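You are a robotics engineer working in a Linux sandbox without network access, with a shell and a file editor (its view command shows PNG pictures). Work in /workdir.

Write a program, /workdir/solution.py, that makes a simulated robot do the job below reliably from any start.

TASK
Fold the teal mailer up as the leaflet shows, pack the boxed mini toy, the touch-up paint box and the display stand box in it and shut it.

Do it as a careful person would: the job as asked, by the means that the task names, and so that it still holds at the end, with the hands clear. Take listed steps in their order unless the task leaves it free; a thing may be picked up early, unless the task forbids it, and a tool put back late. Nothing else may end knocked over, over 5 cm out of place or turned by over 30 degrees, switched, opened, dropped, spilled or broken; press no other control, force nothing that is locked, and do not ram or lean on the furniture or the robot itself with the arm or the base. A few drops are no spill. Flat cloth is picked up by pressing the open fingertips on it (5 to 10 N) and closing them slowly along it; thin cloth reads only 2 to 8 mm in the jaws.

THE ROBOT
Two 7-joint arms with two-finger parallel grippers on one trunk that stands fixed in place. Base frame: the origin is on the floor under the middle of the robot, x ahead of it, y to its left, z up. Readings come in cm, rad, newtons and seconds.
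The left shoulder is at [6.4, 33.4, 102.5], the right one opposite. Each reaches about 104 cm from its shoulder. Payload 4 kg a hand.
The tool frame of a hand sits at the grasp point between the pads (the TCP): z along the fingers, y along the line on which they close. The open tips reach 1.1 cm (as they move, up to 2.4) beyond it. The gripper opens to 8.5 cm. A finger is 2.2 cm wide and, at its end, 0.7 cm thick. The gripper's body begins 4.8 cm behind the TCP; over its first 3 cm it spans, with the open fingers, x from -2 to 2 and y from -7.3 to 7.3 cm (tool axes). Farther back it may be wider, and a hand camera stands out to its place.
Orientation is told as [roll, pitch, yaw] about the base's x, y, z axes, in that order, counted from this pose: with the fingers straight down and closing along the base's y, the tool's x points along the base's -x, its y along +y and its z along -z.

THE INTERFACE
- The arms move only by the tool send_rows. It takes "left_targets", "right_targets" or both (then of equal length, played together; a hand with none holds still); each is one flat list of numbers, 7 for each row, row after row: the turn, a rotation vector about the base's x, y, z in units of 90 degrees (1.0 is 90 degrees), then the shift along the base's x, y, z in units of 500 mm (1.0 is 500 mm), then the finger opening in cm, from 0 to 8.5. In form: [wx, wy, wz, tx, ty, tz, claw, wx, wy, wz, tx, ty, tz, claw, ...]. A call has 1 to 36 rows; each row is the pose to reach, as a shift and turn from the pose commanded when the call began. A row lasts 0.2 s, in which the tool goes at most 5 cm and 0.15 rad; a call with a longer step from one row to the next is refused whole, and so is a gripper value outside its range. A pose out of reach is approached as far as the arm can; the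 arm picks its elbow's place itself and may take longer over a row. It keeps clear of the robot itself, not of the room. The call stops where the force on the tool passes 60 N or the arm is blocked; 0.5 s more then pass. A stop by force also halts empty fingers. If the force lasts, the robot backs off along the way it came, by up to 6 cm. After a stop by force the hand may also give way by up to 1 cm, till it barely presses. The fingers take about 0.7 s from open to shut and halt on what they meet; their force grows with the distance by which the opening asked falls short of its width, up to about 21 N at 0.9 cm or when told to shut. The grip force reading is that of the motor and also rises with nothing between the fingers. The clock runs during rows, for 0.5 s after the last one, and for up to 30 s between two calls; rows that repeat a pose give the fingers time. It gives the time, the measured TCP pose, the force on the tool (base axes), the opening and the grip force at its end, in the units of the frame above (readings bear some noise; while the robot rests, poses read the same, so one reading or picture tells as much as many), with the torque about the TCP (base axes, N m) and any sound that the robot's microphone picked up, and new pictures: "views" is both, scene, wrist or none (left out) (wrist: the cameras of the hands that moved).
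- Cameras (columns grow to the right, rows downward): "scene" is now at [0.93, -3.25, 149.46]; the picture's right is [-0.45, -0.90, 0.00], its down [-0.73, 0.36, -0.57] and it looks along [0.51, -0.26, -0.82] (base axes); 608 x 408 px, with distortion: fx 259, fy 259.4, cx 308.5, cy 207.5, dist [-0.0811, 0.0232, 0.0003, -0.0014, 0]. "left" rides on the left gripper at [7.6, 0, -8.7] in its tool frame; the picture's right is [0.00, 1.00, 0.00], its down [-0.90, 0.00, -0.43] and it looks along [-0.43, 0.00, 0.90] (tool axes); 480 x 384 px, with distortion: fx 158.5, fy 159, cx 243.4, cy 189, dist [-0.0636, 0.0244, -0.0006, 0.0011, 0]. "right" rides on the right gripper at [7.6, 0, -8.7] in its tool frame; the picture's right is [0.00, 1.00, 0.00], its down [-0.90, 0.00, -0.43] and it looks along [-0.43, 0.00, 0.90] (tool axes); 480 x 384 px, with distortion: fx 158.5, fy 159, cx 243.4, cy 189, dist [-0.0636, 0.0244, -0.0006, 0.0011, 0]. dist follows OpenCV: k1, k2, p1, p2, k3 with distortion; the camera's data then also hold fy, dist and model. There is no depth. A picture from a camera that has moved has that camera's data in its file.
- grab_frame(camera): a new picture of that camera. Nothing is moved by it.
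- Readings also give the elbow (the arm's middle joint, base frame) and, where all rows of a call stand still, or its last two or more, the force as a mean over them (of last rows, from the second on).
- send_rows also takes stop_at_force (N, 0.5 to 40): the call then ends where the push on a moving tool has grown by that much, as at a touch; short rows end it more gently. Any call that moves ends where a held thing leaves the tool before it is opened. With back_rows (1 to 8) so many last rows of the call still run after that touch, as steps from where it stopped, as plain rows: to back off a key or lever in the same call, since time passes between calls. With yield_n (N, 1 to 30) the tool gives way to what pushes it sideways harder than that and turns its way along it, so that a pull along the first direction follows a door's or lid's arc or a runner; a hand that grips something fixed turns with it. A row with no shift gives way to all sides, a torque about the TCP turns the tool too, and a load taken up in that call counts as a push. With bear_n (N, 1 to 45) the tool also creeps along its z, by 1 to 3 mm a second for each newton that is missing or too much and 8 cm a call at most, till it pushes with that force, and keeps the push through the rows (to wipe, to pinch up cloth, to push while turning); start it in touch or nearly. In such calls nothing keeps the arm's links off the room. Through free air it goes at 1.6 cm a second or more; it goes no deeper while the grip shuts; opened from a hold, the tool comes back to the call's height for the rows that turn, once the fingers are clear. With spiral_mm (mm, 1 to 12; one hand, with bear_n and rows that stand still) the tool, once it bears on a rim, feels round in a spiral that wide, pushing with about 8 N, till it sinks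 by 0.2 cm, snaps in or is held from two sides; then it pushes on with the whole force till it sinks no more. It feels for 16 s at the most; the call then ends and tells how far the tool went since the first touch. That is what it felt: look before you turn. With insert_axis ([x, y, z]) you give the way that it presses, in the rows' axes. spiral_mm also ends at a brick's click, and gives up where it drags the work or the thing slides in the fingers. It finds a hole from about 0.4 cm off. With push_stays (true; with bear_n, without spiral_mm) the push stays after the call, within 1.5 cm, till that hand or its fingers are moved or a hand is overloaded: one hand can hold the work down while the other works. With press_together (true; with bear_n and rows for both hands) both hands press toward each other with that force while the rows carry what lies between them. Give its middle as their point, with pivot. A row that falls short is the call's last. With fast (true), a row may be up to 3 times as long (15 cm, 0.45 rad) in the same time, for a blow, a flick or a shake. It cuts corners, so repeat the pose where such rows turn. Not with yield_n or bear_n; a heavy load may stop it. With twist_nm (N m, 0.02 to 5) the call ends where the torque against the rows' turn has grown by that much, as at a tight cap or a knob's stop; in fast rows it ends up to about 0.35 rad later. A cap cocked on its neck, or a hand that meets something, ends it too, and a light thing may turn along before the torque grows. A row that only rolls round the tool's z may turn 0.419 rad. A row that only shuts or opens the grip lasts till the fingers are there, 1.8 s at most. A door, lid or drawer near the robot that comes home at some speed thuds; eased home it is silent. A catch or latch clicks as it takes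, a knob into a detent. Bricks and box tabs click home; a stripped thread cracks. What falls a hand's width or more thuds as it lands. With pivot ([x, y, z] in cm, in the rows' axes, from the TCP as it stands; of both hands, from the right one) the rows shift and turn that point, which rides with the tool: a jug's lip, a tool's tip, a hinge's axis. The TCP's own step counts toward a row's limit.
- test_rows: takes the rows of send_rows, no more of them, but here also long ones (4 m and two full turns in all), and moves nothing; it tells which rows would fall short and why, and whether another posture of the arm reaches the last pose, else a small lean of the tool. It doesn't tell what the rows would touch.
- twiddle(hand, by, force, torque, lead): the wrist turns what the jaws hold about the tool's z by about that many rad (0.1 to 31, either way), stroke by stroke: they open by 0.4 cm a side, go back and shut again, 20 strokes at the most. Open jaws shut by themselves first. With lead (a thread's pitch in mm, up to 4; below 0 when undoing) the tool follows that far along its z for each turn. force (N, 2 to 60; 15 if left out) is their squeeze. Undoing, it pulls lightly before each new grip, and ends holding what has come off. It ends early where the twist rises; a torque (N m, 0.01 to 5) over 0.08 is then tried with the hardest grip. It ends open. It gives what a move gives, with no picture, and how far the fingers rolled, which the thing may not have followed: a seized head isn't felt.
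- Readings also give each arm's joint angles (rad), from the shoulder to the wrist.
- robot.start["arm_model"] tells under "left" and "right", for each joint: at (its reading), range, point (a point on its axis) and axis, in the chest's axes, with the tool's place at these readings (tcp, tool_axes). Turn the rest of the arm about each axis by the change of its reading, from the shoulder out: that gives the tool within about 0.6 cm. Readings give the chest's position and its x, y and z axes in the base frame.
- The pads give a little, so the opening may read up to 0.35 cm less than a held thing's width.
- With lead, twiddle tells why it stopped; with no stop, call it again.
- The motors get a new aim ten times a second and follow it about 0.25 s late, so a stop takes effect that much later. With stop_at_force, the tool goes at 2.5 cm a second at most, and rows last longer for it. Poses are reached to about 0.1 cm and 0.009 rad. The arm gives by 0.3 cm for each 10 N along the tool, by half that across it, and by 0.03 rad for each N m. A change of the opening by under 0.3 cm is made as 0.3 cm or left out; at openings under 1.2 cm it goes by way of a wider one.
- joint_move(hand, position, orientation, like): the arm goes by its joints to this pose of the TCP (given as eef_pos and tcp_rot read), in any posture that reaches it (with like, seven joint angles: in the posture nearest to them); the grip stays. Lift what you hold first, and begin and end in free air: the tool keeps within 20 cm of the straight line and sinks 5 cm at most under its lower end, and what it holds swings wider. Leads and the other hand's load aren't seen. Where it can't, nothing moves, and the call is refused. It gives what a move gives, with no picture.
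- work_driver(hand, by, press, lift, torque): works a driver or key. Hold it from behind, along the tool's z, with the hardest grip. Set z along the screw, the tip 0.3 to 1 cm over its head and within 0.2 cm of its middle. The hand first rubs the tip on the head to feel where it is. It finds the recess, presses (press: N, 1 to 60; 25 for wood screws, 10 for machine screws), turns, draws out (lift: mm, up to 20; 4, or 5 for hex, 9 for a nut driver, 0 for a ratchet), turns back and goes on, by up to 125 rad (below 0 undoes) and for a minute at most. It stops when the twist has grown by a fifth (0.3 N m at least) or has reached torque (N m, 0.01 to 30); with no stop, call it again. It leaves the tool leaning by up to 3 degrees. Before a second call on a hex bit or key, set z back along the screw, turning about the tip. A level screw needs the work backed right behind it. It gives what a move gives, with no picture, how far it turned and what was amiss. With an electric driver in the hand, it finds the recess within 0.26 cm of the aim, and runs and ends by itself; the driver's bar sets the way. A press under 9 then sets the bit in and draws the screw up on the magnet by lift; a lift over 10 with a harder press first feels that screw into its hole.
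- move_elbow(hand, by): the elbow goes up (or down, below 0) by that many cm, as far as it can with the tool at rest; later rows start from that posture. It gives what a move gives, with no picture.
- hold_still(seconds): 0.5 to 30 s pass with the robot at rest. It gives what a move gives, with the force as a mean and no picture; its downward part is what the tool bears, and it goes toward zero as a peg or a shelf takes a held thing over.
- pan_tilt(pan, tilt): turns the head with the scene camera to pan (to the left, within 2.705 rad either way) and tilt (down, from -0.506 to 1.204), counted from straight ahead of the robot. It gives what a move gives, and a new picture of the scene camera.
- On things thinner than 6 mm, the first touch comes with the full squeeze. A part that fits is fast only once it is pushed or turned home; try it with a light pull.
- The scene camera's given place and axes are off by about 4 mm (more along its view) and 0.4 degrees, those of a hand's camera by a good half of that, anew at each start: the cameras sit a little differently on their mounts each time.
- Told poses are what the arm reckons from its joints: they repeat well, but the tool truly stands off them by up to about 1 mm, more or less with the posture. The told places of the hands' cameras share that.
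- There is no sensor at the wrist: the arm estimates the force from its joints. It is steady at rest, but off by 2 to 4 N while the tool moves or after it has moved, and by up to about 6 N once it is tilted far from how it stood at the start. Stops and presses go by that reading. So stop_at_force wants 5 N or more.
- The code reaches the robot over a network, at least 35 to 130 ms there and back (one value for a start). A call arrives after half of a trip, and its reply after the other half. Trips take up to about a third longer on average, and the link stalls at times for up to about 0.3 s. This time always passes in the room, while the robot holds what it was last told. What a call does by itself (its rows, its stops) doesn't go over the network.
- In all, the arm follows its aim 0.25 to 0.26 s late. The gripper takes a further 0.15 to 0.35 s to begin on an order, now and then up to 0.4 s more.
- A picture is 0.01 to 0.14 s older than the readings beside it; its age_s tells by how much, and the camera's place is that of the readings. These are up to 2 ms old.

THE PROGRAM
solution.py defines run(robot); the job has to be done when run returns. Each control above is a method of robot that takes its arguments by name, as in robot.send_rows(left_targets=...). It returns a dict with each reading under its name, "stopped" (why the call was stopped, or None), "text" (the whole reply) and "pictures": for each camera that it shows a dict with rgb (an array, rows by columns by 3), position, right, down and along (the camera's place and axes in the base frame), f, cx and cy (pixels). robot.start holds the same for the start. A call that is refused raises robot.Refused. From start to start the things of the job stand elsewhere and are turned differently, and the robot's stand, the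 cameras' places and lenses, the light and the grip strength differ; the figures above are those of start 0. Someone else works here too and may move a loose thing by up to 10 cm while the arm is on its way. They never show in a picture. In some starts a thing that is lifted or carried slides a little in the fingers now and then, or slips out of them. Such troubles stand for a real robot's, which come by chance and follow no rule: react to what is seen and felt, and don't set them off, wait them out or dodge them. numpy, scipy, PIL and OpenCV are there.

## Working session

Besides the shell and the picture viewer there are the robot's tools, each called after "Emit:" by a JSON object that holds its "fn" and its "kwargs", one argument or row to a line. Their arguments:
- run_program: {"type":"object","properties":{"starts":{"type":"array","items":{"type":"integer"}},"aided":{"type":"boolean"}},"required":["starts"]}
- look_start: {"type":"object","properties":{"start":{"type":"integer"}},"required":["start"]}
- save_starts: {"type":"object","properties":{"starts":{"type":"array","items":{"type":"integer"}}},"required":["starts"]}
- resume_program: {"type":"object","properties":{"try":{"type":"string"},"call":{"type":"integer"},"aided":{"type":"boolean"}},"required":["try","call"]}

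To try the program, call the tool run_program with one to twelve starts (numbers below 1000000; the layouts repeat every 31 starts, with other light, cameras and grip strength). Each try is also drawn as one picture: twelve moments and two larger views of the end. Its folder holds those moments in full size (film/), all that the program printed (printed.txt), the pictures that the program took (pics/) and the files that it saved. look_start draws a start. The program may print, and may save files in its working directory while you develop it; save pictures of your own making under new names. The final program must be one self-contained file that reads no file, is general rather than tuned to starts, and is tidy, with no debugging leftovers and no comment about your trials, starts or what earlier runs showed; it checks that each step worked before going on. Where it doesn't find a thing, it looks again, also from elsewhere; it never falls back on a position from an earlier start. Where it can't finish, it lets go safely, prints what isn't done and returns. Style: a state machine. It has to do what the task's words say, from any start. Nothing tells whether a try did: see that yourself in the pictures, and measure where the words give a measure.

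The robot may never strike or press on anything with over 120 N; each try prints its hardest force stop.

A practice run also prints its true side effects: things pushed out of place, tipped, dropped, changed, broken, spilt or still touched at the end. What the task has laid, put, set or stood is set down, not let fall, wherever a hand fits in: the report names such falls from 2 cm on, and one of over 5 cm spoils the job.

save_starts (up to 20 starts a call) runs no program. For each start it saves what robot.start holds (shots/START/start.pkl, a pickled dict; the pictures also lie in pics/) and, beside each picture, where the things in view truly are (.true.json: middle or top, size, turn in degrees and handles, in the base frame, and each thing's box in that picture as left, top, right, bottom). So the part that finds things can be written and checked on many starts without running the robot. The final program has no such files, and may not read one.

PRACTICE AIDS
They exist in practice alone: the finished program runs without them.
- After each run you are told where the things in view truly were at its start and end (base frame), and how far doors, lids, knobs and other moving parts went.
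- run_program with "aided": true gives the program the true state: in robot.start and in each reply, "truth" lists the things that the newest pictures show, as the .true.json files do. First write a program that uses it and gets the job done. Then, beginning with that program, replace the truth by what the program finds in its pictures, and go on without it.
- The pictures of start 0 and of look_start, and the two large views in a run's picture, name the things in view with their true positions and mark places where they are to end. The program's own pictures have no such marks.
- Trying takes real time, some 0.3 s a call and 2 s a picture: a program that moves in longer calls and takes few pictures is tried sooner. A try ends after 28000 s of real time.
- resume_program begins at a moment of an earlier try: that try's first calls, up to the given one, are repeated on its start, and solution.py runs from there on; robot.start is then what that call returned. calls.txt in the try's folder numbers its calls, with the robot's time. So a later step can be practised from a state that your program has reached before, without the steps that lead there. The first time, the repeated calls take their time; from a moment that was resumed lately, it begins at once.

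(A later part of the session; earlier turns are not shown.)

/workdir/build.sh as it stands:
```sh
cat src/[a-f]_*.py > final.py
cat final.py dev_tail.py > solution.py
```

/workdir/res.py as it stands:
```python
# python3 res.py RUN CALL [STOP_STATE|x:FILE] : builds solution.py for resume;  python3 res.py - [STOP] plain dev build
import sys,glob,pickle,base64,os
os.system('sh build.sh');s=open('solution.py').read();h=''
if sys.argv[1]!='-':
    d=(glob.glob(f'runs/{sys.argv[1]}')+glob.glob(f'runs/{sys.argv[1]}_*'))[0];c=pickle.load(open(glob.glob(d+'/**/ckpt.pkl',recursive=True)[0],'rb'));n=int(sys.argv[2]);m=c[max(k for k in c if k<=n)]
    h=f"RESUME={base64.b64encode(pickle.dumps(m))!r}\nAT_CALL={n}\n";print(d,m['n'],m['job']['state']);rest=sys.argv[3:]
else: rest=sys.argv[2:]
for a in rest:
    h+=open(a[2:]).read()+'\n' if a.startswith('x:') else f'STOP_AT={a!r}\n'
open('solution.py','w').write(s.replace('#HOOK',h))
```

```bash
cd /workdir && cat src/f_job.py | sed -n 381,700p; cat mall.sh; cat smoke.py | head -60
```

```text
        for pan in (None, 0, -0.7, 0.7):
            if pan is not None:
                self.hands.take_in(self.robot.pan_tilt(pan=pan, tilt=0.9))
            first = self.views()
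            self.frame = find_blank(first[0])
            if self.frame:
                break
        else:
            raise Trouble('the mailer is not in sight')
        self.mounts, self.frame = tune_cameras(first, self.frame)
        self.table, before = Table(first[0], self.frame), self.frame
        self.planner = Planner(self.hands.arms, self.table)
        views = self.look()
        self.mounts, self.frame = tune_cameras(views + first if self.frame.apart(before) < 1 else views, self.frame)
        self.table = self.planner.table = Table(views[0], self.frame)
        self.find_items(views)
        return 'clear the way'

    def outlines_of_items(self):
        return {name: item.frame.to_base(cover(item_corners(item.size)[[0, 2, 6, 4]], 3)) for name, item in self.items.items()}

    def clear_the_way(self):
        """While the blank is still flat, moves the items that would be run over or be hard to reach later."""
        if len(self.items) < len(ITEMS):
            self.find_items(self.look())
        outlines = self.outlines_of_items()
        tour = self.planner.tour(self.planner.edge_place(self.frame, outlines.values())[0], outlines.values())
        way, place = tour[:1] + [frame for leg in zip(tour, tour[1:]) for frame in way_between(*leg)], tour[-1]

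        def keep_out(points):
            return np.min([footprint_gap(way_between(self.frame, tour[0]), FLAT_PARTS, points),
                           footprint_gap(way, LOW_PARTS, points) - 1,
                           footprint_gap(tour[1:] or tour, WORK_PARTS, points)], axis=0)
        for name in sorted(self.items, key=lambda n: length(self.items[n].frame.origin)):
            later = np.vstack([self.card(place, WALLS_UP), self.item_points(name)])
            if keep_out(outlines[name]).min() < -0.3 or self.planner.packing_room(self.items[name], later) < 0.3:
                if self.tries[self.state] < self.TRIES[self.state] and self.shift_item(name, keep_out, place):
                    self.find_items(self.look())
                    return None
        return 'overhang'

    def overhang(self):
        """Drags the blank till its front sticks out over the table's edge."""
        place, side = self.planner.edge_place(self.frame, self.outlines_of_items().values(),
                                              4 if self.tries[self.state] == 1 else 1)
        if self.planner.short_of_edge(self.frame, side) < 0.3 and place.apart(self.frame, 20) < 3:
            return 'back crease'
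        turning = abs(place.yaw - self.frame.yaw) > 1
        pin = max((pin_for_drag(s, 8 if turning else 4) for s in SIDES), key=lambda pin: min(
            self.planner.room(poses_of(pin), frame.origin, frame.yaw)[0] for frame in (self.frame, place)))
        self.stand_by([-pin.side])
        self.pin(pin)
        self.drag(pin.side, self.frame, place)
        self.frame = place
        self.look()
        return None

    def front_side(self):
        return max(SIDES, key=lambda s: min(self.planner.room_for(front_work, s, self.frame.origin, self.frame.yaw)[0], 3)
                   - 4 * max(0, self.planner.short_of_edge(self.frame, s)))

    def back_crease(self):
        """Breaks the back crease, so that the lid stands off the table and a finger can get under it."""
        self.loose, s = ['back'], self.front_side()
        if self.planner.short_of_edge(self.frame, s) > 1:
            return 'overhang'
        if self.angles.get('back', 0) > 17:
            return 'front wall'
        self.pin(pin_back_wall(-s))
        self.stroke(swing_stroke(s), {})
        self.lift(s, 13)
        self.lift(-s, 8)
        self.angles.update({'back': 30, 'rocked': 1})
        self.look()
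        return None

    def front_wall(self):
        self.loose, s = ['front', 'back'], self.front_side()
        angle, tries = self.angles.get('front', 0), self.tries[self.state]
        if angle > (72 if tries < 3 else 64):
            return 'work place'
        if angle < 35 and self.planner.short_of_edge(self.frame, s) > 1:
            return 'overhang'
        self.pin(pin_base(-s))
        self.stroke(front_stroke(s, angle, min(160, 145 + 5 * tries)), {'front': 78}, 1.0)
        self.lift(-s, 9)
        self.look()
        return None

    def make_room(self, steps, enough=LEAST_ROOM):
        """Unless the mailer has enough room for these steps, slides it to where it has more; tells whether it did."""
        place = self.planner.work_place(self.frame, steps, self.outlines_of_items().values(), enough)
        if place:
            self.carry_mailer(place)
        return bool(place)

    def work_place(self):
        return None if self.tries[self.state] < 4 and self.make_room(WALL_STEPS, AMPLE_ROOM) else 'back wall'

    def back_wall(self):
        self.loose, tries = ['back', 'front'], self.tries[self.state]
        if self.angles['back'] > (89.3 if tries < 4 else 80):
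            return 'ears'
        self.make_room([BACK_STEP])
        s = self.planner.best_side(BACK_STEP, self.frame)
        self.pin(pin_side(-s))
        self.stroke(back_stroke(s, self.angles['back'], BACK_BENDS[min(tries, 4) - 1]), {'back': 90}, 1.8)
        self.lift(-s, 5)
        self.look()
        return None

    def ears(self):
        self.loose = ['back', 'front']
        self.angles.update(ear_angles(self.seen, self.frame, self.angles))
        for s in SIDES:
            walls = [wall for wall in ('back', 'front') if self.angles[wall + ' ear', s] < 62]
            if walls:
                self.make_room([EAR_STEP[s]])
                self.pin(pin_by_ears(-s))
                for wall in walls:
                    self.stroke(ear_stroke(s, wall, self.angles[wall]), {(wall + ' ear', s): 85})
                self.lift(-s, 5)
                self.look()
                return None
        return 'side walls'

    def side_walls(self):
        """Rolls each side's strip up and over the ears, till its tabs click into the base."""
        if len(self.locked) == 2:
            return 'pack'
        s = -self.locked[0] if self.locked else -1
        if not self.locked and self.angles['back'] < 89:
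            self.square_back_wall()
        self.make_room([ROLL_STEP[s]])
        self.stand_by()
        self.hold_front_wall(-s)
        self.roll(s)
        if self.hands.grip(s, 0) > 0.6:
            self.angles.update({(part, s): 90 for part in SHUT_SIDE})
            if self.lock(s):
                self.locked.append(s)
                self.angles.update({'front': 90, 'back': 90, ('front ear', s): 90, ('back ear', s): 90})
        else:
            self.hands.grip(s, 3)
        self.loose = [('wing', 1), ('wing', -1)] if s in self.locked else [(part, s) for part in SHUT_SIDE] + ['back', 'front']
        self.lift(s, 10)
        self.release_front_wall(-s)
        self.look()
        return None

    def square_back_wall(self):
        self.make_room([BACK_STEP])
        s = self.planner.best_side(BACK_STEP, self.frame)
        self.pin(pin_side(-s))
        self.stroke(nudge_stroke(s, self.angles['back']), {'back': 90})
        self.lift(-s, 5)

    def roll(self, s):
        """The hand on the front wall tips the blank, so that the other one gets under the strip and can roll it."""
        under, lifting, standing, rolling = side_wall_paths(s)
        angle, pivot = (9.5, 9.4) if self.locked else (7, 22.5)
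        self.get_ready(s, under + lifting + standing + rolling)
        self.go(-s, [tipped(-s, angle, pivot)], 0.5)
        self.go(s, under[1:])
        self.hands.move({-s: [self.frame.place(tipped(-s, a, pivot)) for a in (angle / 2, 0)],
                         s: [self.frame.place(pose) for pose in lifting]}, 1.0)
        self.go(s, standing, 1.5)
        self.go(s, rolling, 0.9)

    def lock(self, s):
        """Pinches the rolled wall and rocks it till its tabs have slid over their slots, then presses on
        its top; tells whether the tabs clicked."""
        clicks = self.hands.clicks
        for depth in (2.0, 2.4, 2.8):
            self.go(s, [on_side_wall(s, 0)])
            for rock in (8, 8, 10, 12, 14, 16):
                if self.hands.read(s, 'gripper_width') > 1.15:
                    self.go(s, [on_side_wall(s, 0, share * rock) for share in (1, -1, -1, 0, 0)], 0.4)
            self.go(s, [on_side_wall(s, 0, rock) for rock in (16, 16, 0, 0)], 0.4)
            self.hands.grip(s, 3)
            self.go(s, [raised(on_side_wall(s, 3), 6.5), over_side_wall(s, 8)], 2)
            self.go(s, [over_side_wall(s, 6.9), over_side_wall(s, 6.9 - depth)], 0.5)
            self.hands.wait(4)
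            self.go(s, [over_side_wall(s, 8)])
            if self.hands.clicks > clicks:
                return True
            self.go(s, [raised(on_side_wall(s, 5), 6.5), on_side_wall(s, 5)], 2)
        return False

    def pack(self):
        """Sets the two low boxes in and slides them to the sides, then sets the toy between them."""
        views = self.look()
        self.packed = [name for name in ITEMS if self.is_packed(name, views)]
        name = next((name for name in PACKING_SIDE if name not in self.packed), None)
        if not name:
            return 'lid place'
        self.find_items(views, [name])
        grasps = [grasp for _, grasp in self.planner.packing_grasps(self.items[name], self.scenery(name))]
        usable = [g for g in grasps if self.planner.room_for(pack_work, g.side, self.frame.origin, self.frame.yaw)[0] > 0]
        if usable:
            self.set_in(name, usable[0])
        elif not (grasps and self.make_room([Step(pack_work, (grasps[0].side,))])):
            if not self.shift_item(name, lambda points: footprint_gap([self.frame], BOX_PARTS, points), self.frame):
                raise Trouble(f'there is no way to take the {name}')
        return None

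    def set_in(self, name, grasp):
        s, way, low = grasp.side, PACKING_SIDE[name], grasp.pose.p[2] + 2 * HALF_CARD
        self.pick(name, grasp)
        self.carry(self.frame.place(in_mailer(16 * s, low + 3, y=-1)))
        self.check_unmoved()
        width = self.hands.sent[s].w
        self.go(s, [in_mailer(x, low + z, width) for x, z in ((15 * s, 7.3), (2.1 * way, 7.3), (2.1 * way, 2.5))], 2)
        self.check_load()
        self.put_down(2 * HALF_CARD, 0.7 if way else 0.4)
        self.packed.append(name)
        if way:
            self.go(s, [in_mailer(-1.5 * way, low + 3, y=0.6)] * 4)
            if not self.go(s, [in_mailer(x * way, 1.0, y=0.6) for x in (-1.5, 1.9)], 0.5, touch=10):
                self.go(s, [in_mailer(1.2 * way, 1.0, y=0.6)])
        self.lift(s, 10)

    def lid_place(self):
        return None if self.tries[self.state] < 4 and self.make_room(LID_STEPS, 1) else 'wings'

    def wings(self):
        for s in SIDES:
            if self.angles.get(('wing', s), 0) < 72:
                self.hold_front_wall(-s)
                self.stroke(wing_stroke(s, self.angles.get(('wing', s), 0)), {('wing', s): 83})
                self.release_front_wall(-s)
                self.look()
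                return None
        return 'flap'

    def flap(self):
        self.loose, s = ['flap'], self.planner.best_side(Step(flap_work), self.frame)
        lid, flap = self.angles.get('lid', 0), self.angles.get('flap', 0)
        if flap > 40:
            return 'shut'
        self.hold_front_wall(-s)
        self.get_ready(s, [flap_grip(s, lid, flap, 5, 8)] + flap_path(s, flap))
        self.go(s, [flap_grip(s, lid, flap, 5), flap_grip(s, lid, flap)], 2)
        if self.hands.grip(s, 0) < 0.15:
            raise Trouble('the flap is not in the fingers')
        self.go(s, flap_path(s, flap))
        self.hands.wait(4)
        self.go(s, [flap_grip(s, -3, 75), flap_grip(s, 0, 57)])
        self.hands.grip(s, 4)
        self.go(s, [flap_grip(s, 0, 57, 4, 9)], 2)
        self.angles.update({'lid': 0, 'flap': 54})
        self.stand_by([s])
        self.release_front_wall(-s)
        self.look()
        return None

    def shut(self):
        """Tucks the flap in and presses the lid home. A lid whose flap missed is stood up for a new go."""
        self.loose, lid, flap = ['lid', 'flap'], self.angles['lid'], self.angles['flap']
        if self.is_shut():
            return 'press home'
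        missed = lid > 20 and not (lid > 70 and flap > 85)
        s = self.planner.best_side(Step(reopening_work if missed else tuck_work), self.frame)
        self.approach(-s, on_side_top(-s, 8))
        self.go(-s, [on_side_top(-s, 5.7)], 0.5)
        if missed:
            self.stroke(lid_stroke(s, lid, flap), {'lid': 5})
        else:
            self.tuck(s, lid)
        self.lift(s, 14)
        self.lift(-s, 12)
        self.look()
        if missed and self.angles['lid'] <= 20:
            self.loose, self.angles['flap'] = [], min(self.angles['flap'], 40)
            return 'lid place'
        return None

    def is_shut(self):
        return self.angles['lid'] > 84 and self.angles['flap'] > 78

    def press_home(self):
        """Presses the lid's front edge level with the walls, from where the mailer has ended up."""
        s = self.planner.best_side(Step(tuck_work), self.frame)
        self.approach(s, on_shut_lid(s, 8))
        self.go(s, [on_shut_lid(s, 7)])
        self.go(s, [on_shut_lid(s, 6.1)], 0.15)
        self.hands.wait(2)
        self.lift(s, 14)
        self.look()
        return 'done' if self.is_shut() else 'shut'

    def tuck(self, s, lid):
        lowering, entering, pressing = tuck_paths(s, lid)
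        if lid > 70:
            self.get_ready(s, [raised(pressing[0], 3)] + pressing)
        else:
            self.get_ready(s, lowering + entering + pressing)
            self.go(s, lowering[1:], 1.0)
            self.go(s, entering, 0.4)
        self.go(s, pressing, 0.5)
        self.hands.wait(5)
        self.angles.update({'lid': 90, 'flap': 90, ('wing', 1): 89, ('wing', -1): 89})


def run(robot):
    Job(robot).run()
export OMP_NUM_THREADS=1 OPENBLAS_NUM_THREADS=1
echo $@ | tr ' ' '\n' | xargs -P2 -I{} sh -c 'python3 mock2.py {} > tmp/m_{} 2>&1'
for n in $@; do grep -v "^The mailer" tmp/m_$n | uniq | cut -c1-330; done
# offline smoke test with the real vision code on crude rendered pictures:  python3 smoke.py N
exec(open('mock2.py').read().split("exec(compile(open('mockjob.py')")[0])
COL={'boxed mini toy':(215,110,35),'touch-up paint box':(120,60,160),'display stand box':(215,190,60)}
def grab_frame(s,camera):
    j=s.job;pic=dict(s.start['pictures'][camera]);pic['dist']=[0]*5
    if camera!='scene':
        p,R=s.cmd[camera];pic.update(position=p+R@(7.6,0,-8.7),right=R@(0,1,0),down=R@(-.902,0,-.432),along=R@(-.432,0,.902))
    v=View(pic,[]);img=np.full(pic['rgb'].shape,110,np.uint8);t=s.table
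    def draw(P,c):
        P=np.vstack([np.linspace(a,b,12) for a in P for b in P]);P=P[(P-v.position)@v.axes[2]>2]
        if len(P)>2: cv2.fillConvexPoly(img,cv2.convexHull((np.clip(v.project(P),-4000,4000)*16).astype(np.int32)),c,cv2.LINE_AA,4)
    draw(t.frame.to_base(box_corners((0,0,-2.5),(t.width,t.depth,0))),(200,148,86));draw(t.leaflet,(235,235,235))
    L=[(o,(30,140,150)) for o in mailer_outlines(*s.world())]+[(f.to_base(item_corners(ITEMS[k])),COL[k]) for k,f in s.items.items()]
    for o,c in sorted(L,key=lambda e:-length(e[0].mean(0)-v.position)): draw(o,c)
    pic['rgb']=img;return {'pictures':{camera:pic}}
Robot.grab_frame=grab_frame
real=ear_angles
class SJob(Job):
    def look(s):
        s.robot.now=s.frame if s.state!='survey' else s.robot.now[0],{**s.robot.now[1],**{k:v for k,v in s.angles.items()},'rocked':0};return Job.look(s)
    def pick(s,name,grasp):
        s.picking=name;Job.pick(s,name,grasp);s.picking=None;s.held=name;del s.robot.items[name]
    def put_down(s,*a,**k):
        if s.carried:
            g=s.carried;side=g.side;p=s.hands.sent[side];s.robot.items[s.held]=Frame(*p.p[:2],unaim(p.R)[0]-unaim(g.pose.R)[0])
        return Job.put_down(s,*a,**k)
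    def drag(s,side,a,b):
        shift=b.origin-a.origin
        if s.state!='overhang':
            k=min(s.robot.items,key=lambda k:length(s.robot.items[k].origin-s.hands.sent[side].p));f=s.robot.items[k];s.robot.items[k]=Frame(*(f.origin+shift)[:2],f.yaw)
        Job.drag(s,side,a,b)
    def ears(s):
        global ear_angles
        real(s.seen,s.frame,s.angles);ear_angles=lambda v,f,a:{e:a.get(e,0) for e in product(('front ear','back ear'),SIDES)};return Job.ears(s)
    def lock(s,side):
        Job.lock(s,side);return True
def main(n):
    r=Robot(n);j=r.job=SJob(r);j.hands=MHands(r);j.note=[];m=r.T['teal mailer'];r.now=Frame(*m['centre'][:2],m['yaw']),{}
    r.world=lambda:r.now;r.items={k:Frame(*r.T[k]['centre'][:2],r.T[k]['yaw']) for k in ITEMS}
    r.table=Table(View(r.start['pictures']['scene'],j.hands.solids()),r.now[0]);t0=time.time()
    j.run();print(n,f'calls {r.n} cpu {time.time()-t0:.0f}s',dict(j.tries))
for n in sys.argv[1:]: main(int(n))
```

```bash
cd /workdir && sh build.sh && nproc && time sh mall.sh 19 11 0 4
```

```text
2
19 calls 411 rows 3371 cpu 85s park mini park paint NOPARK stand fetch stand [-2. -4.] Ul park stand edge(58 25 -16)r3.4 back(43 28 -91)r-11.7/-4.1 ears(37 30 -136)r-9.9/-6.9 side(45 32 -76)r-11.6/-5.1 Ul Ul lid (43 28 -116)r-8.1/0.4 Ul Rl:flap Ul[-0.5  0.6 -0.5  1.1  2.9 -1.8 -1.2] Ul
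      l arm-leaflet clear_the_way>shift_item>park>pick>travel>make_way>follow 0.4; clear_the_way>stand_by>travel>follow 0.4 
      l j5 flap>stand_by>travel>make_way>follow -0.1; pack>set_in>pick>travel>make_way>follow -0.1 +1
      l j7 clear_the_way>stand_by>travel>follow -0.7; clear_the_way>shift_item>park>pick>travel>make_way>follow -0.7 +2
      r scenery flap>stand_by>travel>follow -0.0; wings>stand_by>travel>follow -0.0 +2
11 calls 281 rows 2845 cpu 58s park mini park stand edge(37 -51 -72)r4.7 work(46 -32 -82)r3.2/3.8 Rl:ears Ul[ 0.9  0.6 -0.4  0.9  0.2  1.6  0.2] Ul
      l scenery flap>stand_by>travel>follow -0.0; flap>hold_front_wall>approach>get_ready>travel>follow -0.0 
      r j7 flap -0.0 
      r scenery wings>hold_front_wall>approach>get_ready>travel>follow -0.0; wings>stand_by>travel>follow -0.0 
0 calls 378 rows 2988 cpu 59s park mini park paint NOPARK stand fetch stand [-4.  3.] park stand edge(55 -32 -29)r7.1 work(51 -18 -74)r3.7/2.3 Ur Ul
      l scenery flap>hold_front_wall>approach>get_ready>travel>follow -0.0; flap>stand_by>travel>follow -0.0 
      r scenery wings>stand_by>travel>follow -0.0; wings>hold_front_wall>approach>get_ready>travel>follow -0.0 
4 calls 304 rows 2453 cpu 37s park stand park paint edge(50 -17 -42)r4.6 work(54 -12 -77)r3.5/2.4 Ur
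      r scenery flap>hold_front_wall>approach>get_ready>travel>follow -0.0; flap>stand_by>travel>follow -0.0 +2
real	2m3.216s
user	3m58.216s
sys	0m0.510s
```

```bash
cd /workdir && cat src/d_plan.py
```

```text
# ---------------------------------------------------------------- planning

# Boxes around the blank, (half width, least y, greatest y), and around it and the fingers that fold it.
LOW_PARTS = ((23, -6.2, 6.2), (14.7, -12.4, 12.4))
FLAT_PARTS = LOW_PARTS + ((13.6, 0, 24), (7.7, 0, 30))
WORK_PARTS = LOW_PARTS + ((27, -1.5, 1.5), (17, -10, 12.4))
BOX_PARTS = ((14, -8, 10),)

ARMS_APART = 14
LEAST_ROOM, AMPLE_ROOM = 0.3, 2
TRUNK = (-30, -24), (13, 24)

Grasp = namedtuple('Grasp', 'side pose width')


def footprint_gap(frames, parts, points):
    """For each point, its least distance from these parts of the mailer at any of these places."""
    return np.min([box_distance(frame.from_base(points)[..., :2], (-x, y0), (x, y1))
                   for frame in frames for x, y0, y1 in parts], axis=0)


def way_between(start, end):
    return [start.toward(end, share) for share in np.linspace(0, 1, int(start.apart(end, 23) / 5) + 2)]


class Planner:
    """Chooses places for the mailer and the items, and the hands that work on them."""

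    def __init__(self, arms, table):
        self.arms, self.table, self.known = arms, table, {}

    def room(self, poses, origins, yaw):
        """For each place of a frame: by how much these (side, pose) are in reach, clear of the leaflet,
        and away from under the other arm."""
        R, origins = rz(yaw), np.atleast_2d(origins)[:, None]
        wrists = vec([wrist_of(pose) for _, pose in poses]) @ R.T + origins
        cameras = vec([pose.p + pose.R @ (5, 0, -12) for _, pose in poses]) @ R.T + origins
        sides = vec([side for side, _ in poses])
        rooms = [self.table.gap(wrists) - 6, self.table.gap(cameras) - 6, box_distance(wrists[..., :2], *TRUNK)]
        for s in set(sides):
            arm, own = self.arms[s], wrists[:, sides == s]
            span, other = (own.mean(axis=1, keepdims=True) - arm.shoulder)[..., :2], (wrists[:, sides != s] - arm.shoulder)[..., :2]
            share = np.clip((other * span).sum(axis=-1) / length(span) ** 2, 0, 1)
            rooms += [arm.margin(own), (length(other - share[..., None] * span) - ARMS_APART) / 2]
        return np.hstack(rooms).min(axis=1)

    def room_for(self, work, side, origins, yaw):
        if (work, side) not in self.known:
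            self.known[work, side] = work(side)
        return self.room(self.known[work, side], origins, yaw)

    def support(self, points, origins, yaw):
        points = np.c_[points, np.zeros(len(points))] @ rz(yaw).T + np.atleast_2d(origins)[:, None]
        return self.table.inside(points).min(axis=1)

    def side_room(self, step, side, origins, yaw):
        resting = list(product((-9.3, 9.3), (-6.2, 6.2))) + [(-side * step.strip, 0)]
        return np.minimum(self.room_for(step.work, side, origins, yaw), 2 * self.support(resting, origins, yaw) - 2.5)

    def best_side(self, step, frame):
        return max(step.sides, key=lambda s: self.side_room(step, s, frame.origin, frame.yaw)[0])

    def step_room(self, steps, origins, yaw):
        return np.min([np.max([self.side_room(step, s, origins, yaw) for s in step.sides], axis=0) for step in steps], axis=0)

    def room_at(self, steps, frame):
        return self.step_room(steps, frame.origin, frame.yaw)[0]

    def work_place(self, start, steps, items, enough, cost=6):
        """A place with more room for these steps, if there is not enough at the start; else None. It is
        near the start, has room for the next steps if that can be, and disturbs few items."""
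        table, now, ranked = self.table, self.room_at(steps, start), []
        if now >= enough:
            return None
        moving, working = (LOW_PARTS, WORK_PARTS) if steps[0] in WALL_STEPS else (BOX_PARTS, BOX_PARTS)
        origins = table.frame.to_base(list(product(np.arange(12, table.width - 11, 2), np.arange(7, 32, 2), [0])))
        for yaw in start.yaw + np.arange(-110, 111, 5):
            askew = abs(wrap(yaw - table.frame.yaw))
            if askew < 140:
                room, later = (self.step_room(some, origins, yaw) for some in (steps, following(steps)))
                score = (np.minimum(room, np.clip(later, 0, 1.5) + 2.5) + 0.15 * np.minimum(later, 0)
                         - 0.04 * length(origins - start.origin) - 0.02 * abs(yaw - start.yaw) - 1.5 * (askew > 80))
                ranked += [(score[i], Frame(*origins[i, :2], yaw)) for i in np.argsort(-score)[:25]
                           if room[i] > max(now + (1 if now > 0 else 0.5), -2)]

        def upset(place):
            return sum(cost for corners in items if 1 > min(
                footprint_gap(way_between(start, place), moving, corners).min(), footprint_gap([place], working, corners).min()))
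        ranked = sorted(ranked, key=lambda entry: -entry[0])[:120]
        return max(ranked, key=lambda entry: entry[0] - upset(entry[1]), default=(0, None))[1]

    def tour(self, start, items):
        """The places that the blank will be slid to for its walls: one for all steps, or else one after another."""
        places = [start]
        for steps, enough in [(WALL_STEPS, AMPLE_ROOM)] + [([step], LEAST_ROOM) for step in WALL_STEPS]:
            places += filter(None, [self.work_place(places[-1], steps, items, enough, 1.2)])
        return places

    def short_of_edge(self, frame, side):
        """How much farther the blank has to stick out over the table's front for a finger to get under it."""
        return self.table.frame.from_base(frame.to_base([(5 * side + dx, -9.8, 0) for dx in (-1.5, 1.5)]))[:, 1].max()

    def edge_place(self, start, items, enough=4):
        """Where along the table's front the blank is to overhang, and the hand that goes under it.
        The blank is turned only where the arms have no room otherwise."""
        options = []
        for swing in (0, 10, -10, 20, -20, 30, -30):
            turned = start.moved(0, 0, swing)
            for side, slide in product(SIDES, np.arange(-30, 31, 2)):
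                short = self.short_of_edge(turned, side)
                shift = self.table.frame.R @ (slide, np.clip(0, -short - 3, -short - 0.6), 0)
                frame = Frame(start.x + shift[0], start.y + shift[1], turned.yaw)
                room = min(self.room_for(front_work, side, frame.origin, frame.yaw)[0],
                           self.support([(-3.7 * side, 3.7), (-4 * side, 10.2), (0, 20)], frame.origin, frame.yaw)[0] - 1.2)
                upset = sum(footprint_gap(way_between(start, frame)[1:], FLAT_PARTS, c).min() < 0.5 for c in items)
                options.append((min(room, enough) - 0.1 * length(shift) - 0.03 * abs(swing) - upset, room, frame, side))
            _, room, frame, side = max(options, key=lambda option: option[0])
            if room > (0.5 if swing == 0 else 0.7 * enough):
                break
        return frame, side

    def look_pose(self, side, frame, scenery):
        """A pose beside the mailer from which the hand's camera sees it and the head's view stays free."""
        beside = bearing(frame.origin) - 100 * side

        def at(way):
            return Pose(frame.origin + vec(22 * cos(way), 22 * sin(way), 17), aim(way + 180, way, 38), 0)

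        def score(way):
            room = min(self.room([(side, at(way))], (0, 0, 0), 0)[0], hand_gap(at(way), scenery), 5)
            return room - 0.06 * abs(way - beside)
        return at(max(beside + np.arange(-60, 61, 6), key=score))

    def aside(self, side, points):
        """A pose near a hand's own shoulder that keeps clear of these points."""
        poses = [Pose(vec(x, -side * y, TABLE_Z + 27), aim(side * 45), 0) for x, y in ((38, 36), (33, 42), (30, 50), (24, 62))]
        return max(poses, key=lambda pose: min(hand_gap(pose, points), self.table.gap(hand_points(pose)).min(), 8))

    def grasps(self, item, leans, scenery, headings=(90, 270)):
        """The ways to take an item, in its own frame, that are in reach and clear: (room, grasp), best first."""
        options = []
        for side, heading, lean, spare in product(SIDES, headings, leans, (2.2, 1.2)):
            width = item.size[0] if heading % 180 else item.size[1]
            low = max(0.3 + 1.1 * sin(lean), item.size[2] - 1.3)
            pose = Pose(vec(0, 0, low), aim(heading, heading + 180, lean), min(8.5, width + spare))
            room = self.hand_room(side, item.frame.place(pose))
            if room > 0:
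                room = min(room, 4 * self.clearance(side, item.frame.place(pose), scenery), 3)
                penalty = (0.5 * (width > item.size[0]) - 0.4 * spare + lean / 100
                           + length(item.frame.origin - self.arms[side].shoulder) / 12)
                options.append((room - penalty, room, Grasp(side, pose, width)))
        return [option[1:] for option in sorted(options, key=lambda option: -option[0]) if option[1] > 0]

    def clearance(self, side, pose, scenery):
        return min(hand_gap(pose, scenery), self.table.gap(hand_points(pose)).min(),
                   self.arms[side].forearm_gap(pose, scenery) / 4)

    def hand_room(self, side, pose):
        """The room of one pose in the base frame; the camera must not point at the arm's own shoulder."""
        home = bearing(self.arms[side].shoulder - wrist_of(pose))
        return min(self.room([(side, pose)], (0, 0, 0), 0)[0], (abs(wrap(unaim(pose.R)[0] - home)) - 35) / 5)

    def packing_grasps(self, item, scenery):
        """The ways to take an item so that it can go straight into the mailer: (room, grasp), best first."""
        return self.grasps(item, (22,), scenery)

    def packing_room(self, item, scenery):
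        return max([-1] + [room for room, _ in self.packing_grasps(item, scenery)])

    def fetching(self, item, scenery):
        """Fingertips on a far item's top, in its own frame, and a place nearer the shoulder to draw it to; or None."""
        side = min(SIDES, key=lambda s: length(item.frame.origin - self.arms[s].shoulder))
        shoulder = item.frame.from_base(self.arms[side].shoulder)
        home, top = bearing(shoulder), (0, 0, item.size[2] - 2 * HALF_CARD)

        def room(pose, frame=item.frame):
            return min(self.hand_room(side, frame.place(pose)), 4 * self.clearance(side, frame.place(pose), scenery), 2)

        def worth(place):
            points = place.to_base(cover(item_corners(item.size)[[0, 2, 6, 4]], 3))
            free = min(length(points[:, None, :2] - scenery[:, :2]).min() - 1, self.table.inside(points).min(),
                       self.table.gap(points).min(), room(pose, place))
            return 4 * min(free, 1.5) + item.frame.from_base(place.origin) @ (cos(home), sin(home), 0)
        pose = max((lowest_edge_at(top, aim(home + off + 180, home + off, lean))
                    for off in (0, 25, -25, 42, -42) for lean in (30, 42, 55)), key=room)
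        place = max((item.frame.moved(far * cos(home + off), far * sin(home + off))
                     for far in (2.5, 5) for off in range(-60, 61, 20)), key=worth)
        return (Pin(side, pose, 0.5), place) if length(shoulder[:2]) > 70 and room(pose) > 0 and worth(place) > 3 else None

    def parking(self, item, others, keep_out, scenery, later):
        """(grasp, place) to set an item down out of the way, where it can be packed from later; or None.
        The scenery is what stands about now, 'later' what will when the item is packed."""
        table, corners = self.table, cover(item_corners(item.size)[[0, 2, 6, 4]], 3)
        spots = table.frame.to_base(list(product(np.arange(3, table.width, 2), np.arange(3, table.depth, 2), [0])))

        def free(points):
            return np.min([keep_out(points), table.inside(points), table.gap(points)]
                          + [length(points - other.frame.origin) - 5 for other in others], axis=0)
        space = free(spots) - 3
        order = [i for i in np.argsort(0.08 * length(spots - item.frame.origin) - np.minimum(space, 2.5)) if space[i] > -1]
        options, grasps = [], self.grasps(item, (0, 22, 32, 40, 48), scenery, range(0, 360, 90))
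        for side in SIDES:
            shoulder = self.arms[side].shoulder
            near = [spots[i] for i in order if length((spots[i] - shoulder)[:2]) < 78]
            for room, grasp in [option for option in grasps if option[1].side == side][:2]:
                found = []
                for spot, offset in product(near[:60:2], (0, -35, 35, -70, 70, 110, -110)):
                    place = Frame(*spot[:2], bearing(spot - shoulder) + offset - unaim(grasp.pose.R)[0])
                    pose = place.place(grasp.pose)
                    fit = min(self.hand_room(side, pose), free(place.to_base(corners)).min(), 3)
                    if fit > max([0] + found):
                        fit = min(fit, 4 * self.clearance(side, pose, scenery), self.packing_room(item._replace(frame=place), later))
                        found.append(fit)
                        options.append((min(fit, 2) + room / 2 - length(spot - item.frame.origin) / 20, fit, grasp, place))
        return max((option for option in options if option[1] > 0.5), key=lambda option: option[0], default=(None,) * 4)[2:]
```

```bash
cd /workdir && (OMP_NUM_THREADS=1 python3 smoke.py 19 2>&1 | tail -8 | cut -c1-400 &  OMP_NUM_THREADS=1 python3 smoke.py 2 2>&1 | tail -8 | cut -c1-400; wait) ; python3 res.py - ; grep -c . solution.py
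```

```text
The mailer is folded, packed and shut.
2 calls 318 cpu 48s {'survey': 1, 'clear the way': 2, 'overhang': 2, 'back crease': 2, 'front wall': 2, 'work place': 3, 'back wall': 2, 'ears': 3, 'side walls': 3, 'pack': 4, 'lid place': 1, 'wings': 3, 'flap': 2, 'shut': 2, 'press home': 1}
The mailer is folded, packed and shut.
19 calls 412 cpu 75s {'survey': 1, 'clear the way': 5, 'overhang': 2, 'back crease': 2, 'front wall': 2, 'work place': 1, 'back wall': 2, 'ears': 3, 'side walls': 3, 'pack': 4, 'lid place': 2, 'wings': 3, 'flap': 2, 'shut': 2, 'press home': 1}
1855
```

Emit:
{"fn": "run_program", "kwargs": {
  "starts": [50,32,33,34,52,31,35,45,54,73],
  "aided": true
}}

```text
start 50: the program ran to its end; ended at 1312 s after 599 calls; force stops 0; side effects: mailer flap is still touched; pressed on panel door leaf with the arm or base; picture: runs/061_start50/film.png
truly, at the start (base frame, cm): teal mailer middle [51.7, 31.3, 74.1], turned -16.0 degrees; boxed mini toy middle [38.9, 53.4, 75.3], turned -16.0 degrees; teal mailer inside top [51.8, 31.7, 74.3], turned -16.0 degrees; touch-up paint box middle [79.0, 39.9, 74.9], turned 104.0 degrees; display stand box middle [82.3, 63.3, 74.8], turned -123.0 degrees; mailer leaflet middle [55.6, 71.6, 88.2], turned 1.0 degrees; teal mailer left lid wing middle [46.6, 52.0, 74.1], turned to 0.0 degrees (shut 90.0, open 0.0); teal mailer tuck flap middle [59.1, 57.5, 74.1], turned to -0.0 degrees (shut 90.0, open 0.0); teal mailer lid middle [56.7, 49.1, 74.1], turned to -0.0 degrees (shut 90.0, open 0.0); teal mailer front wall middle [49.1, 22.4, 74.1], turned to 0.0 degrees (shut 90.0, open 0.0); teal mailer left front ear middle [37.9, 25.7, 74.1], turned to -0.0 degrees (shut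 90.0, open 0.0); teal mailer left back ear middle [42.9, 43.4, 74.1], turned to 0.0 degrees (shut 90.0, open 0.0); teal mailer back wall middle [54.2, 40.3, 74.1], turned to -0.0 degrees (shut 90.0, open 0.0); teal mailer right lid wing middle [66.9, 46.3, 74.1], turned to 0.0 degrees (shut 90.0, open 0.0); teal mailer right front ear middle [60.5, 19.3, 74.1], turned to -0.0 degrees (shut 90.0, open 0.0); teal mailer left outer wall middle [39.7, 34.7, 74.1], turned to 0.0 degrees (shut 90.0, open 0.0)
truly, at the end (base frame, cm): teal mailer middle [26.7, 32.6, 82.5], turned -46.0 degrees; boxed mini toy middle [27.0, 35.7, 80.5], turned -46.0 degrees; teal mailer inside top [27.0, 32.7, 82.3], turned -46.0 degrees; touch-up paint box middle [24.5, 38.0, 78.5], turned 134.0 degrees; display stand box middle [30.1, 33.0, 80.8], turned -46.0 degrees; teal mailer tuck flap middle [28.6, 42.0, 94.6], turned to -3.8 degrees (shut 90.0, open 0.0); teal mailer left lid wing middle [24.4, 43.4, 83.2], turned to 88.3 degrees (shut 90.0, open 0.0); teal mailer lid middle [31.4, 39.6, 86.6], turned to 59.0 degrees (shut 90.0, open 0.0); teal mailer left wall top middle [23.7, 43.1, 82.0], turned to 93.8 degrees (shut 90.0, open 0.0); teal mailer front wall middle [24.1, 34.0, 88.8], turned to 89.8 degrees (shut 90.0, open 0.0); teal mailer left inner wall middle [22.6, 40.6, 80.6], turned to 85.5 degrees (shut 90.0, open 0.0); teal mailer left outer wall middle [22.1, 41.0, 80.3], turned to 89.6 degrees (shut 90.0, open 0.0); teal mailer right lid wing middle [35.0, 32.6, 89.9], turned to 88.3 degrees (shut 90.0, open 0.0); teal mailer right wall top middle [35.2, 31.3, 89.4], turned to 85.4 degrees (shut 90.0, open 0.0); teal mailer back wall middle [32.0, 35.8, 79.5], turned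 to 90.4 degrees (shut 90.0, open 0.0); teal mailer right inner wall middle [33.6, 29.3, 87.7], turned to 93.9 degrees (shut 90.0, open 0.0)
truly, parts that move: teal mailer left lid wing turns from 90 (shut) to 0 (open) degrees: 0 at the start, 0 to 143 on the way, 88.3 at the end; teal mailer tuck flap turns from 90 (shut) to 0 (open) degrees: -0 at the start, -31.7 to 75.3 on the way, -3.8 at the end; teal mailer lid turns from 90 (shut) to 0 (open) degrees: -0 at the start, -2.9 to 69.3 on the way, 59 at the end; teal mailer front wall turns from 90 (shut) to 0 (open) degrees: 0 at the start, 0 to 142.1 on the way, 89.8 at the end; teal mailer left front ear turns from 90 (shut) to 0 (open) degrees: -0 at the start, -15.9 to 141.7 on the way, 89.5 at the end; teal mailer left back ear turns from 90 (shut) to 0 (open) degrees: 0 at the start, -46.5 to 141.8 on the way, 89.5 at the end; teal mailer back wall turns from 90 (shut) to 0 (open) degrees: -0 at the start, -0 to 153 on the way, 90.4 at the end; teal mailer right lid wing turns from 90 (shut) to 0 (open) degrees: 0 at the start, 0 to 142.4 on the way, 88.3 at the end
flap: stopped in row 18 (left hand): the arm was blocked; the commanded pose is now the measured one
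recovering: the mailer does not look as it should
flap: the mailer has moved
recovering: the mailer does not look as it should
flap: the mailer has moved
recovering: the mailer does not look as it should
flap: the mailer has moved
recovering: the mailer does not look as it should
flap: the mailer has moved
recovering: the mailer does not look as it should
Not done: flap, shut, press home

start 32: the program ran to its end; ended at 957 s after 485 calls; force stops 0; side effects: none; picture: runs/061_start32/film.png
truly, at the start (base frame, cm): teal mailer middle [53.7, 1.0, 74.1], turned -31.0 degrees; boxed mini toy middle [56.6, 34.8, 75.3], turned 51.0 degrees; teal mailer inside top [53.9, 1.4, 74.3], turned -31.0 degrees; touch-up paint box middle [81.0, 3.5, 74.9], turned 146.0 degrees; display stand box middle [86.0, -4.8, 74.8], turned 8.0 degrees; teal mailer left lid wing middle [54.1, 22.4, 74.1], turned to 0.0 degrees (shut 90.0, open 0.0); teal mailer right front ear middle [59.1, -12.8, 74.1], turned to -0.0 degrees (shut 90.0, open 0.0); teal mailer front wall middle [49.0, -6.9, 74.1], turned to 0.0 degrees (shut 90.0, open 0.0); teal mailer tuck flap middle [67.6, 24.4, 74.1], turned to -0.0 degrees (shut 90.0, open 0.0); teal mailer lid middle [63.1, 16.9, 74.1], turned to -0.0 degrees (shut 90.0, open 0.0); teal mailer right outer wall middle [64.5, -5.3, 74.1], turned to 0.0 degrees (shut 90.0, open 0.0); teal mailer left back ear middle [48.3, 14.9, 74.1], turned to 0.0 degrees (shut 90.0, open 0.0); teal mailer right wall top middle [67.5, -7.1, 74.1], turned to 0.0 degrees (shut 90.0, open 0.0); teal mailer right inner wall middle [70.4, -8.9, 74.1], turned to 0.0 degrees (shut 90.0, open 0.0); teal mailer left front ear middle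 [38.9, -0.9, 74.1], turned to -0.0 degrees (shut 90.0, open 0.0); teal mailer back wall middle [58.4, 9.0, 74.1], turned to -0.0 degrees (shut 90.0, open 0.0)
truly, at the end (base frame, cm): teal mailer left wall top middle [51.9, 12.5, 80.4], turned to 92.9 degrees (shut 90.0, open 0.0); teal mailer right wall top middle [54.8, -5.3, 80.4], turned to 94.0 degrees (shut 90.0, open 0.0); teal mailer left outer wall middle [51.9, 12.8, 77.3], turned to 89.6 degrees (shut 90.0, open 0.0); teal mailer right outer wall middle [54.9, -5.7, 77.3], turned to 89.6 degrees (shut 90.0, open 0.0); teal mailer left lid wing middle [52.1, 11.7, 77.9], turned to 89.0 degrees (shut 90.0, open 0.0); teal mailer right lid wing middle [54.7, -4.6, 77.9], turned to 89.0 degrees (shut 90.0, open 0.0); teal mailer left inner wall middle [52.0, 12.1, 77.3], turned to 86.4 degrees (shut 90.0, open 0.0); teal mailer right inner wall middle [54.8, -5.0, 77.3], turned to 85.3 degrees (shut 90.0, open 0.0); teal mailer lid middle [53.4, 3.6, 80.2], turned to 90.8 degrees (shut 90.0, open 0.0); teal mailer front wall middle [47.3, 2.6, 77.3], turned to 89.2 degrees (shut 90.0, open 0.0); teal mailer back wall middle [59.4, 4.5, 77.3], turned to 91.2 degrees (shut 90.0, open 0.0); mailer leaflet middle [88.2, 27.2, 88.2], turned -45.0 degrees
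truly, parts that move: teal mailer left lid wing turns from 90 (shut) to 0 (open) degrees: 0 at the start, 0 to 142.5 on the way, 89 at the end; teal mailer right front ear turns from 90 (shut) to 0 (open) degrees: -0 at the start, -21.7 to 149.9 on the way, 89.5 at the end; teal mailer front wall turns from 90 (shut) to 0 (open) degrees: 0 at the start, 0 to 144.2 on the way, 89.2 at the end; teal mailer tuck flap turns from 90 (shut) to 0 (open) degrees: -0 at the start, -0 to 127.1 on the way, 88.8 at the end; teal mailer lid turns from 90 (shut) to 0 (open) degrees: -0 at the start, -4.5 to 90.8 on the way, 90.8 at the end; teal mailer right outer wall turns from 90 (shut) to 0 (open) degrees: 0 at the start, -0.4 to 90.4 on the way, 89.6 at the end; teal mailer left back ear turns from 90 (shut) to 0 (open) degrees: 0 at the start, -50.7 to 142.7 on the way, 89.5 at the end; teal mailer right wall top turns from 90 (shut) to 0 (open) degrees: 0 at the start, -0.4 to 96.7 on the way, 94 at the end
pack: the boxed mini toy is not where it seemed to be
pack: the boxed mini toy is not where it seemed to be
The mailer is folded, packed and shut.

start 33: the program ran to its end; ended at 898 s after 444 calls; force stops 0; side effects: none; picture: runs/061_start33/film.png
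truly, at the start (base frame, cm): teal mailer middle [58.3, -6.7, 74.1], turned -53.0 degrees; boxed mini toy middle [55.7, 23.8, 75.3], turned -139.0 degrees; teal mailer inside top [58.6, -6.4, 74.3], turned -53.0 degrees; touch-up paint box middle [82.2, -23.7, 74.9], turned 87.0 degrees; display stand box middle [91.8, -11.9, 74.8], turned -106.0 degrees; teal mailer right front ear middle [58.2, -21.6, 74.1], turned to -0.0 degrees (shut 90.0, open 0.0); teal mailer front wall middle [51.0, -12.3, 74.1], turned to 0.0 degrees (shut 90.0, open 0.0); teal mailer left inner wall middle [46.5, 8.8, 74.1], turned to 0.0 degrees (shut 90.0, open 0.0); teal mailer left wall top middle [48.6, 6.0, 74.1], turned to 0.0 degrees (shut 90.0, open 0.0); teal mailer right outer wall middle [65.9, -16.6, 74.1], turned to 0.0 degrees (shut 90.0, open 0.0); teal mailer left outer wall middle [50.7, 3.3, 74.1], turned to 0.0 degrees (shut 90.0, open 0.0); teal mailer right wall top middle [68.0, -19.3, 74.1], turned to 0.0 degrees (shut 90.0, open 0.0); teal mailer left front ear middle [43.9, -2.9, 74.1], turned to -0.0 degrees (shut 90.0, open 0.0); teal mailer left back ear middle [58.5, 8.2, 74.1], turned to 0.0 degrees (shut 90.0, open 0.0); teal mailer right inner wall middle [70.1, -22.1, 74.1], turned to 0.0 degrees (shut 90.0, open 0.0); teal mailer right back ear middle [72.7, -10.4, 74.1], turned to 0.0 degrees (shut 90.0, open 0.0)
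truly, at the end (base frame, cm): teal mailer left wall top middle [50.7, 3.4, 80.4], turned to 93.6 degrees (shut 90.0, open 0.0); teal mailer right wall top middle [56.1, -13.9, 80.4], turned to 93.6 degrees (shut 90.0, open 0.0); teal mailer left outer wall middle [50.7, 3.7, 77.3], turned to 89.6 degrees (shut 90.0, open 0.0); teal mailer left lid wing middle [51.0, 2.6, 77.9], turned to 88.7 degrees (shut 90.0, open 0.0); teal mailer left inner wall middle [50.9, 3.0, 77.3], turned to 86.1 degrees (shut 90.0, open 0.0); teal mailer right outer wall middle [56.2, -14.2, 77.3], turned to 89.6 degrees (shut 90.0, open 0.0); teal mailer right lid wing middle [55.9, -13.1, 77.9], turned to 89.0 degrees (shut 90.0, open 0.0); teal mailer right inner wall middle [56.0, -13.5, 77.3], turned to 85.8 degrees (shut 90.0, open 0.0); teal mailer front wall middle [47.5, -7.1, 77.3], turned to 89.2 degrees (shut 90.0, open 0.0); teal mailer lid middle [53.4, -5.3, 80.2], turned to 91.0 degrees (shut 90.0, open 0.0); teal mailer back wall middle [59.2, -3.5, 77.3], turned to 91.2 degrees (shut 90.0, open 0.0); mailer leaflet middle [85.7, 22.8, 88.2], turned -44.0 degrees
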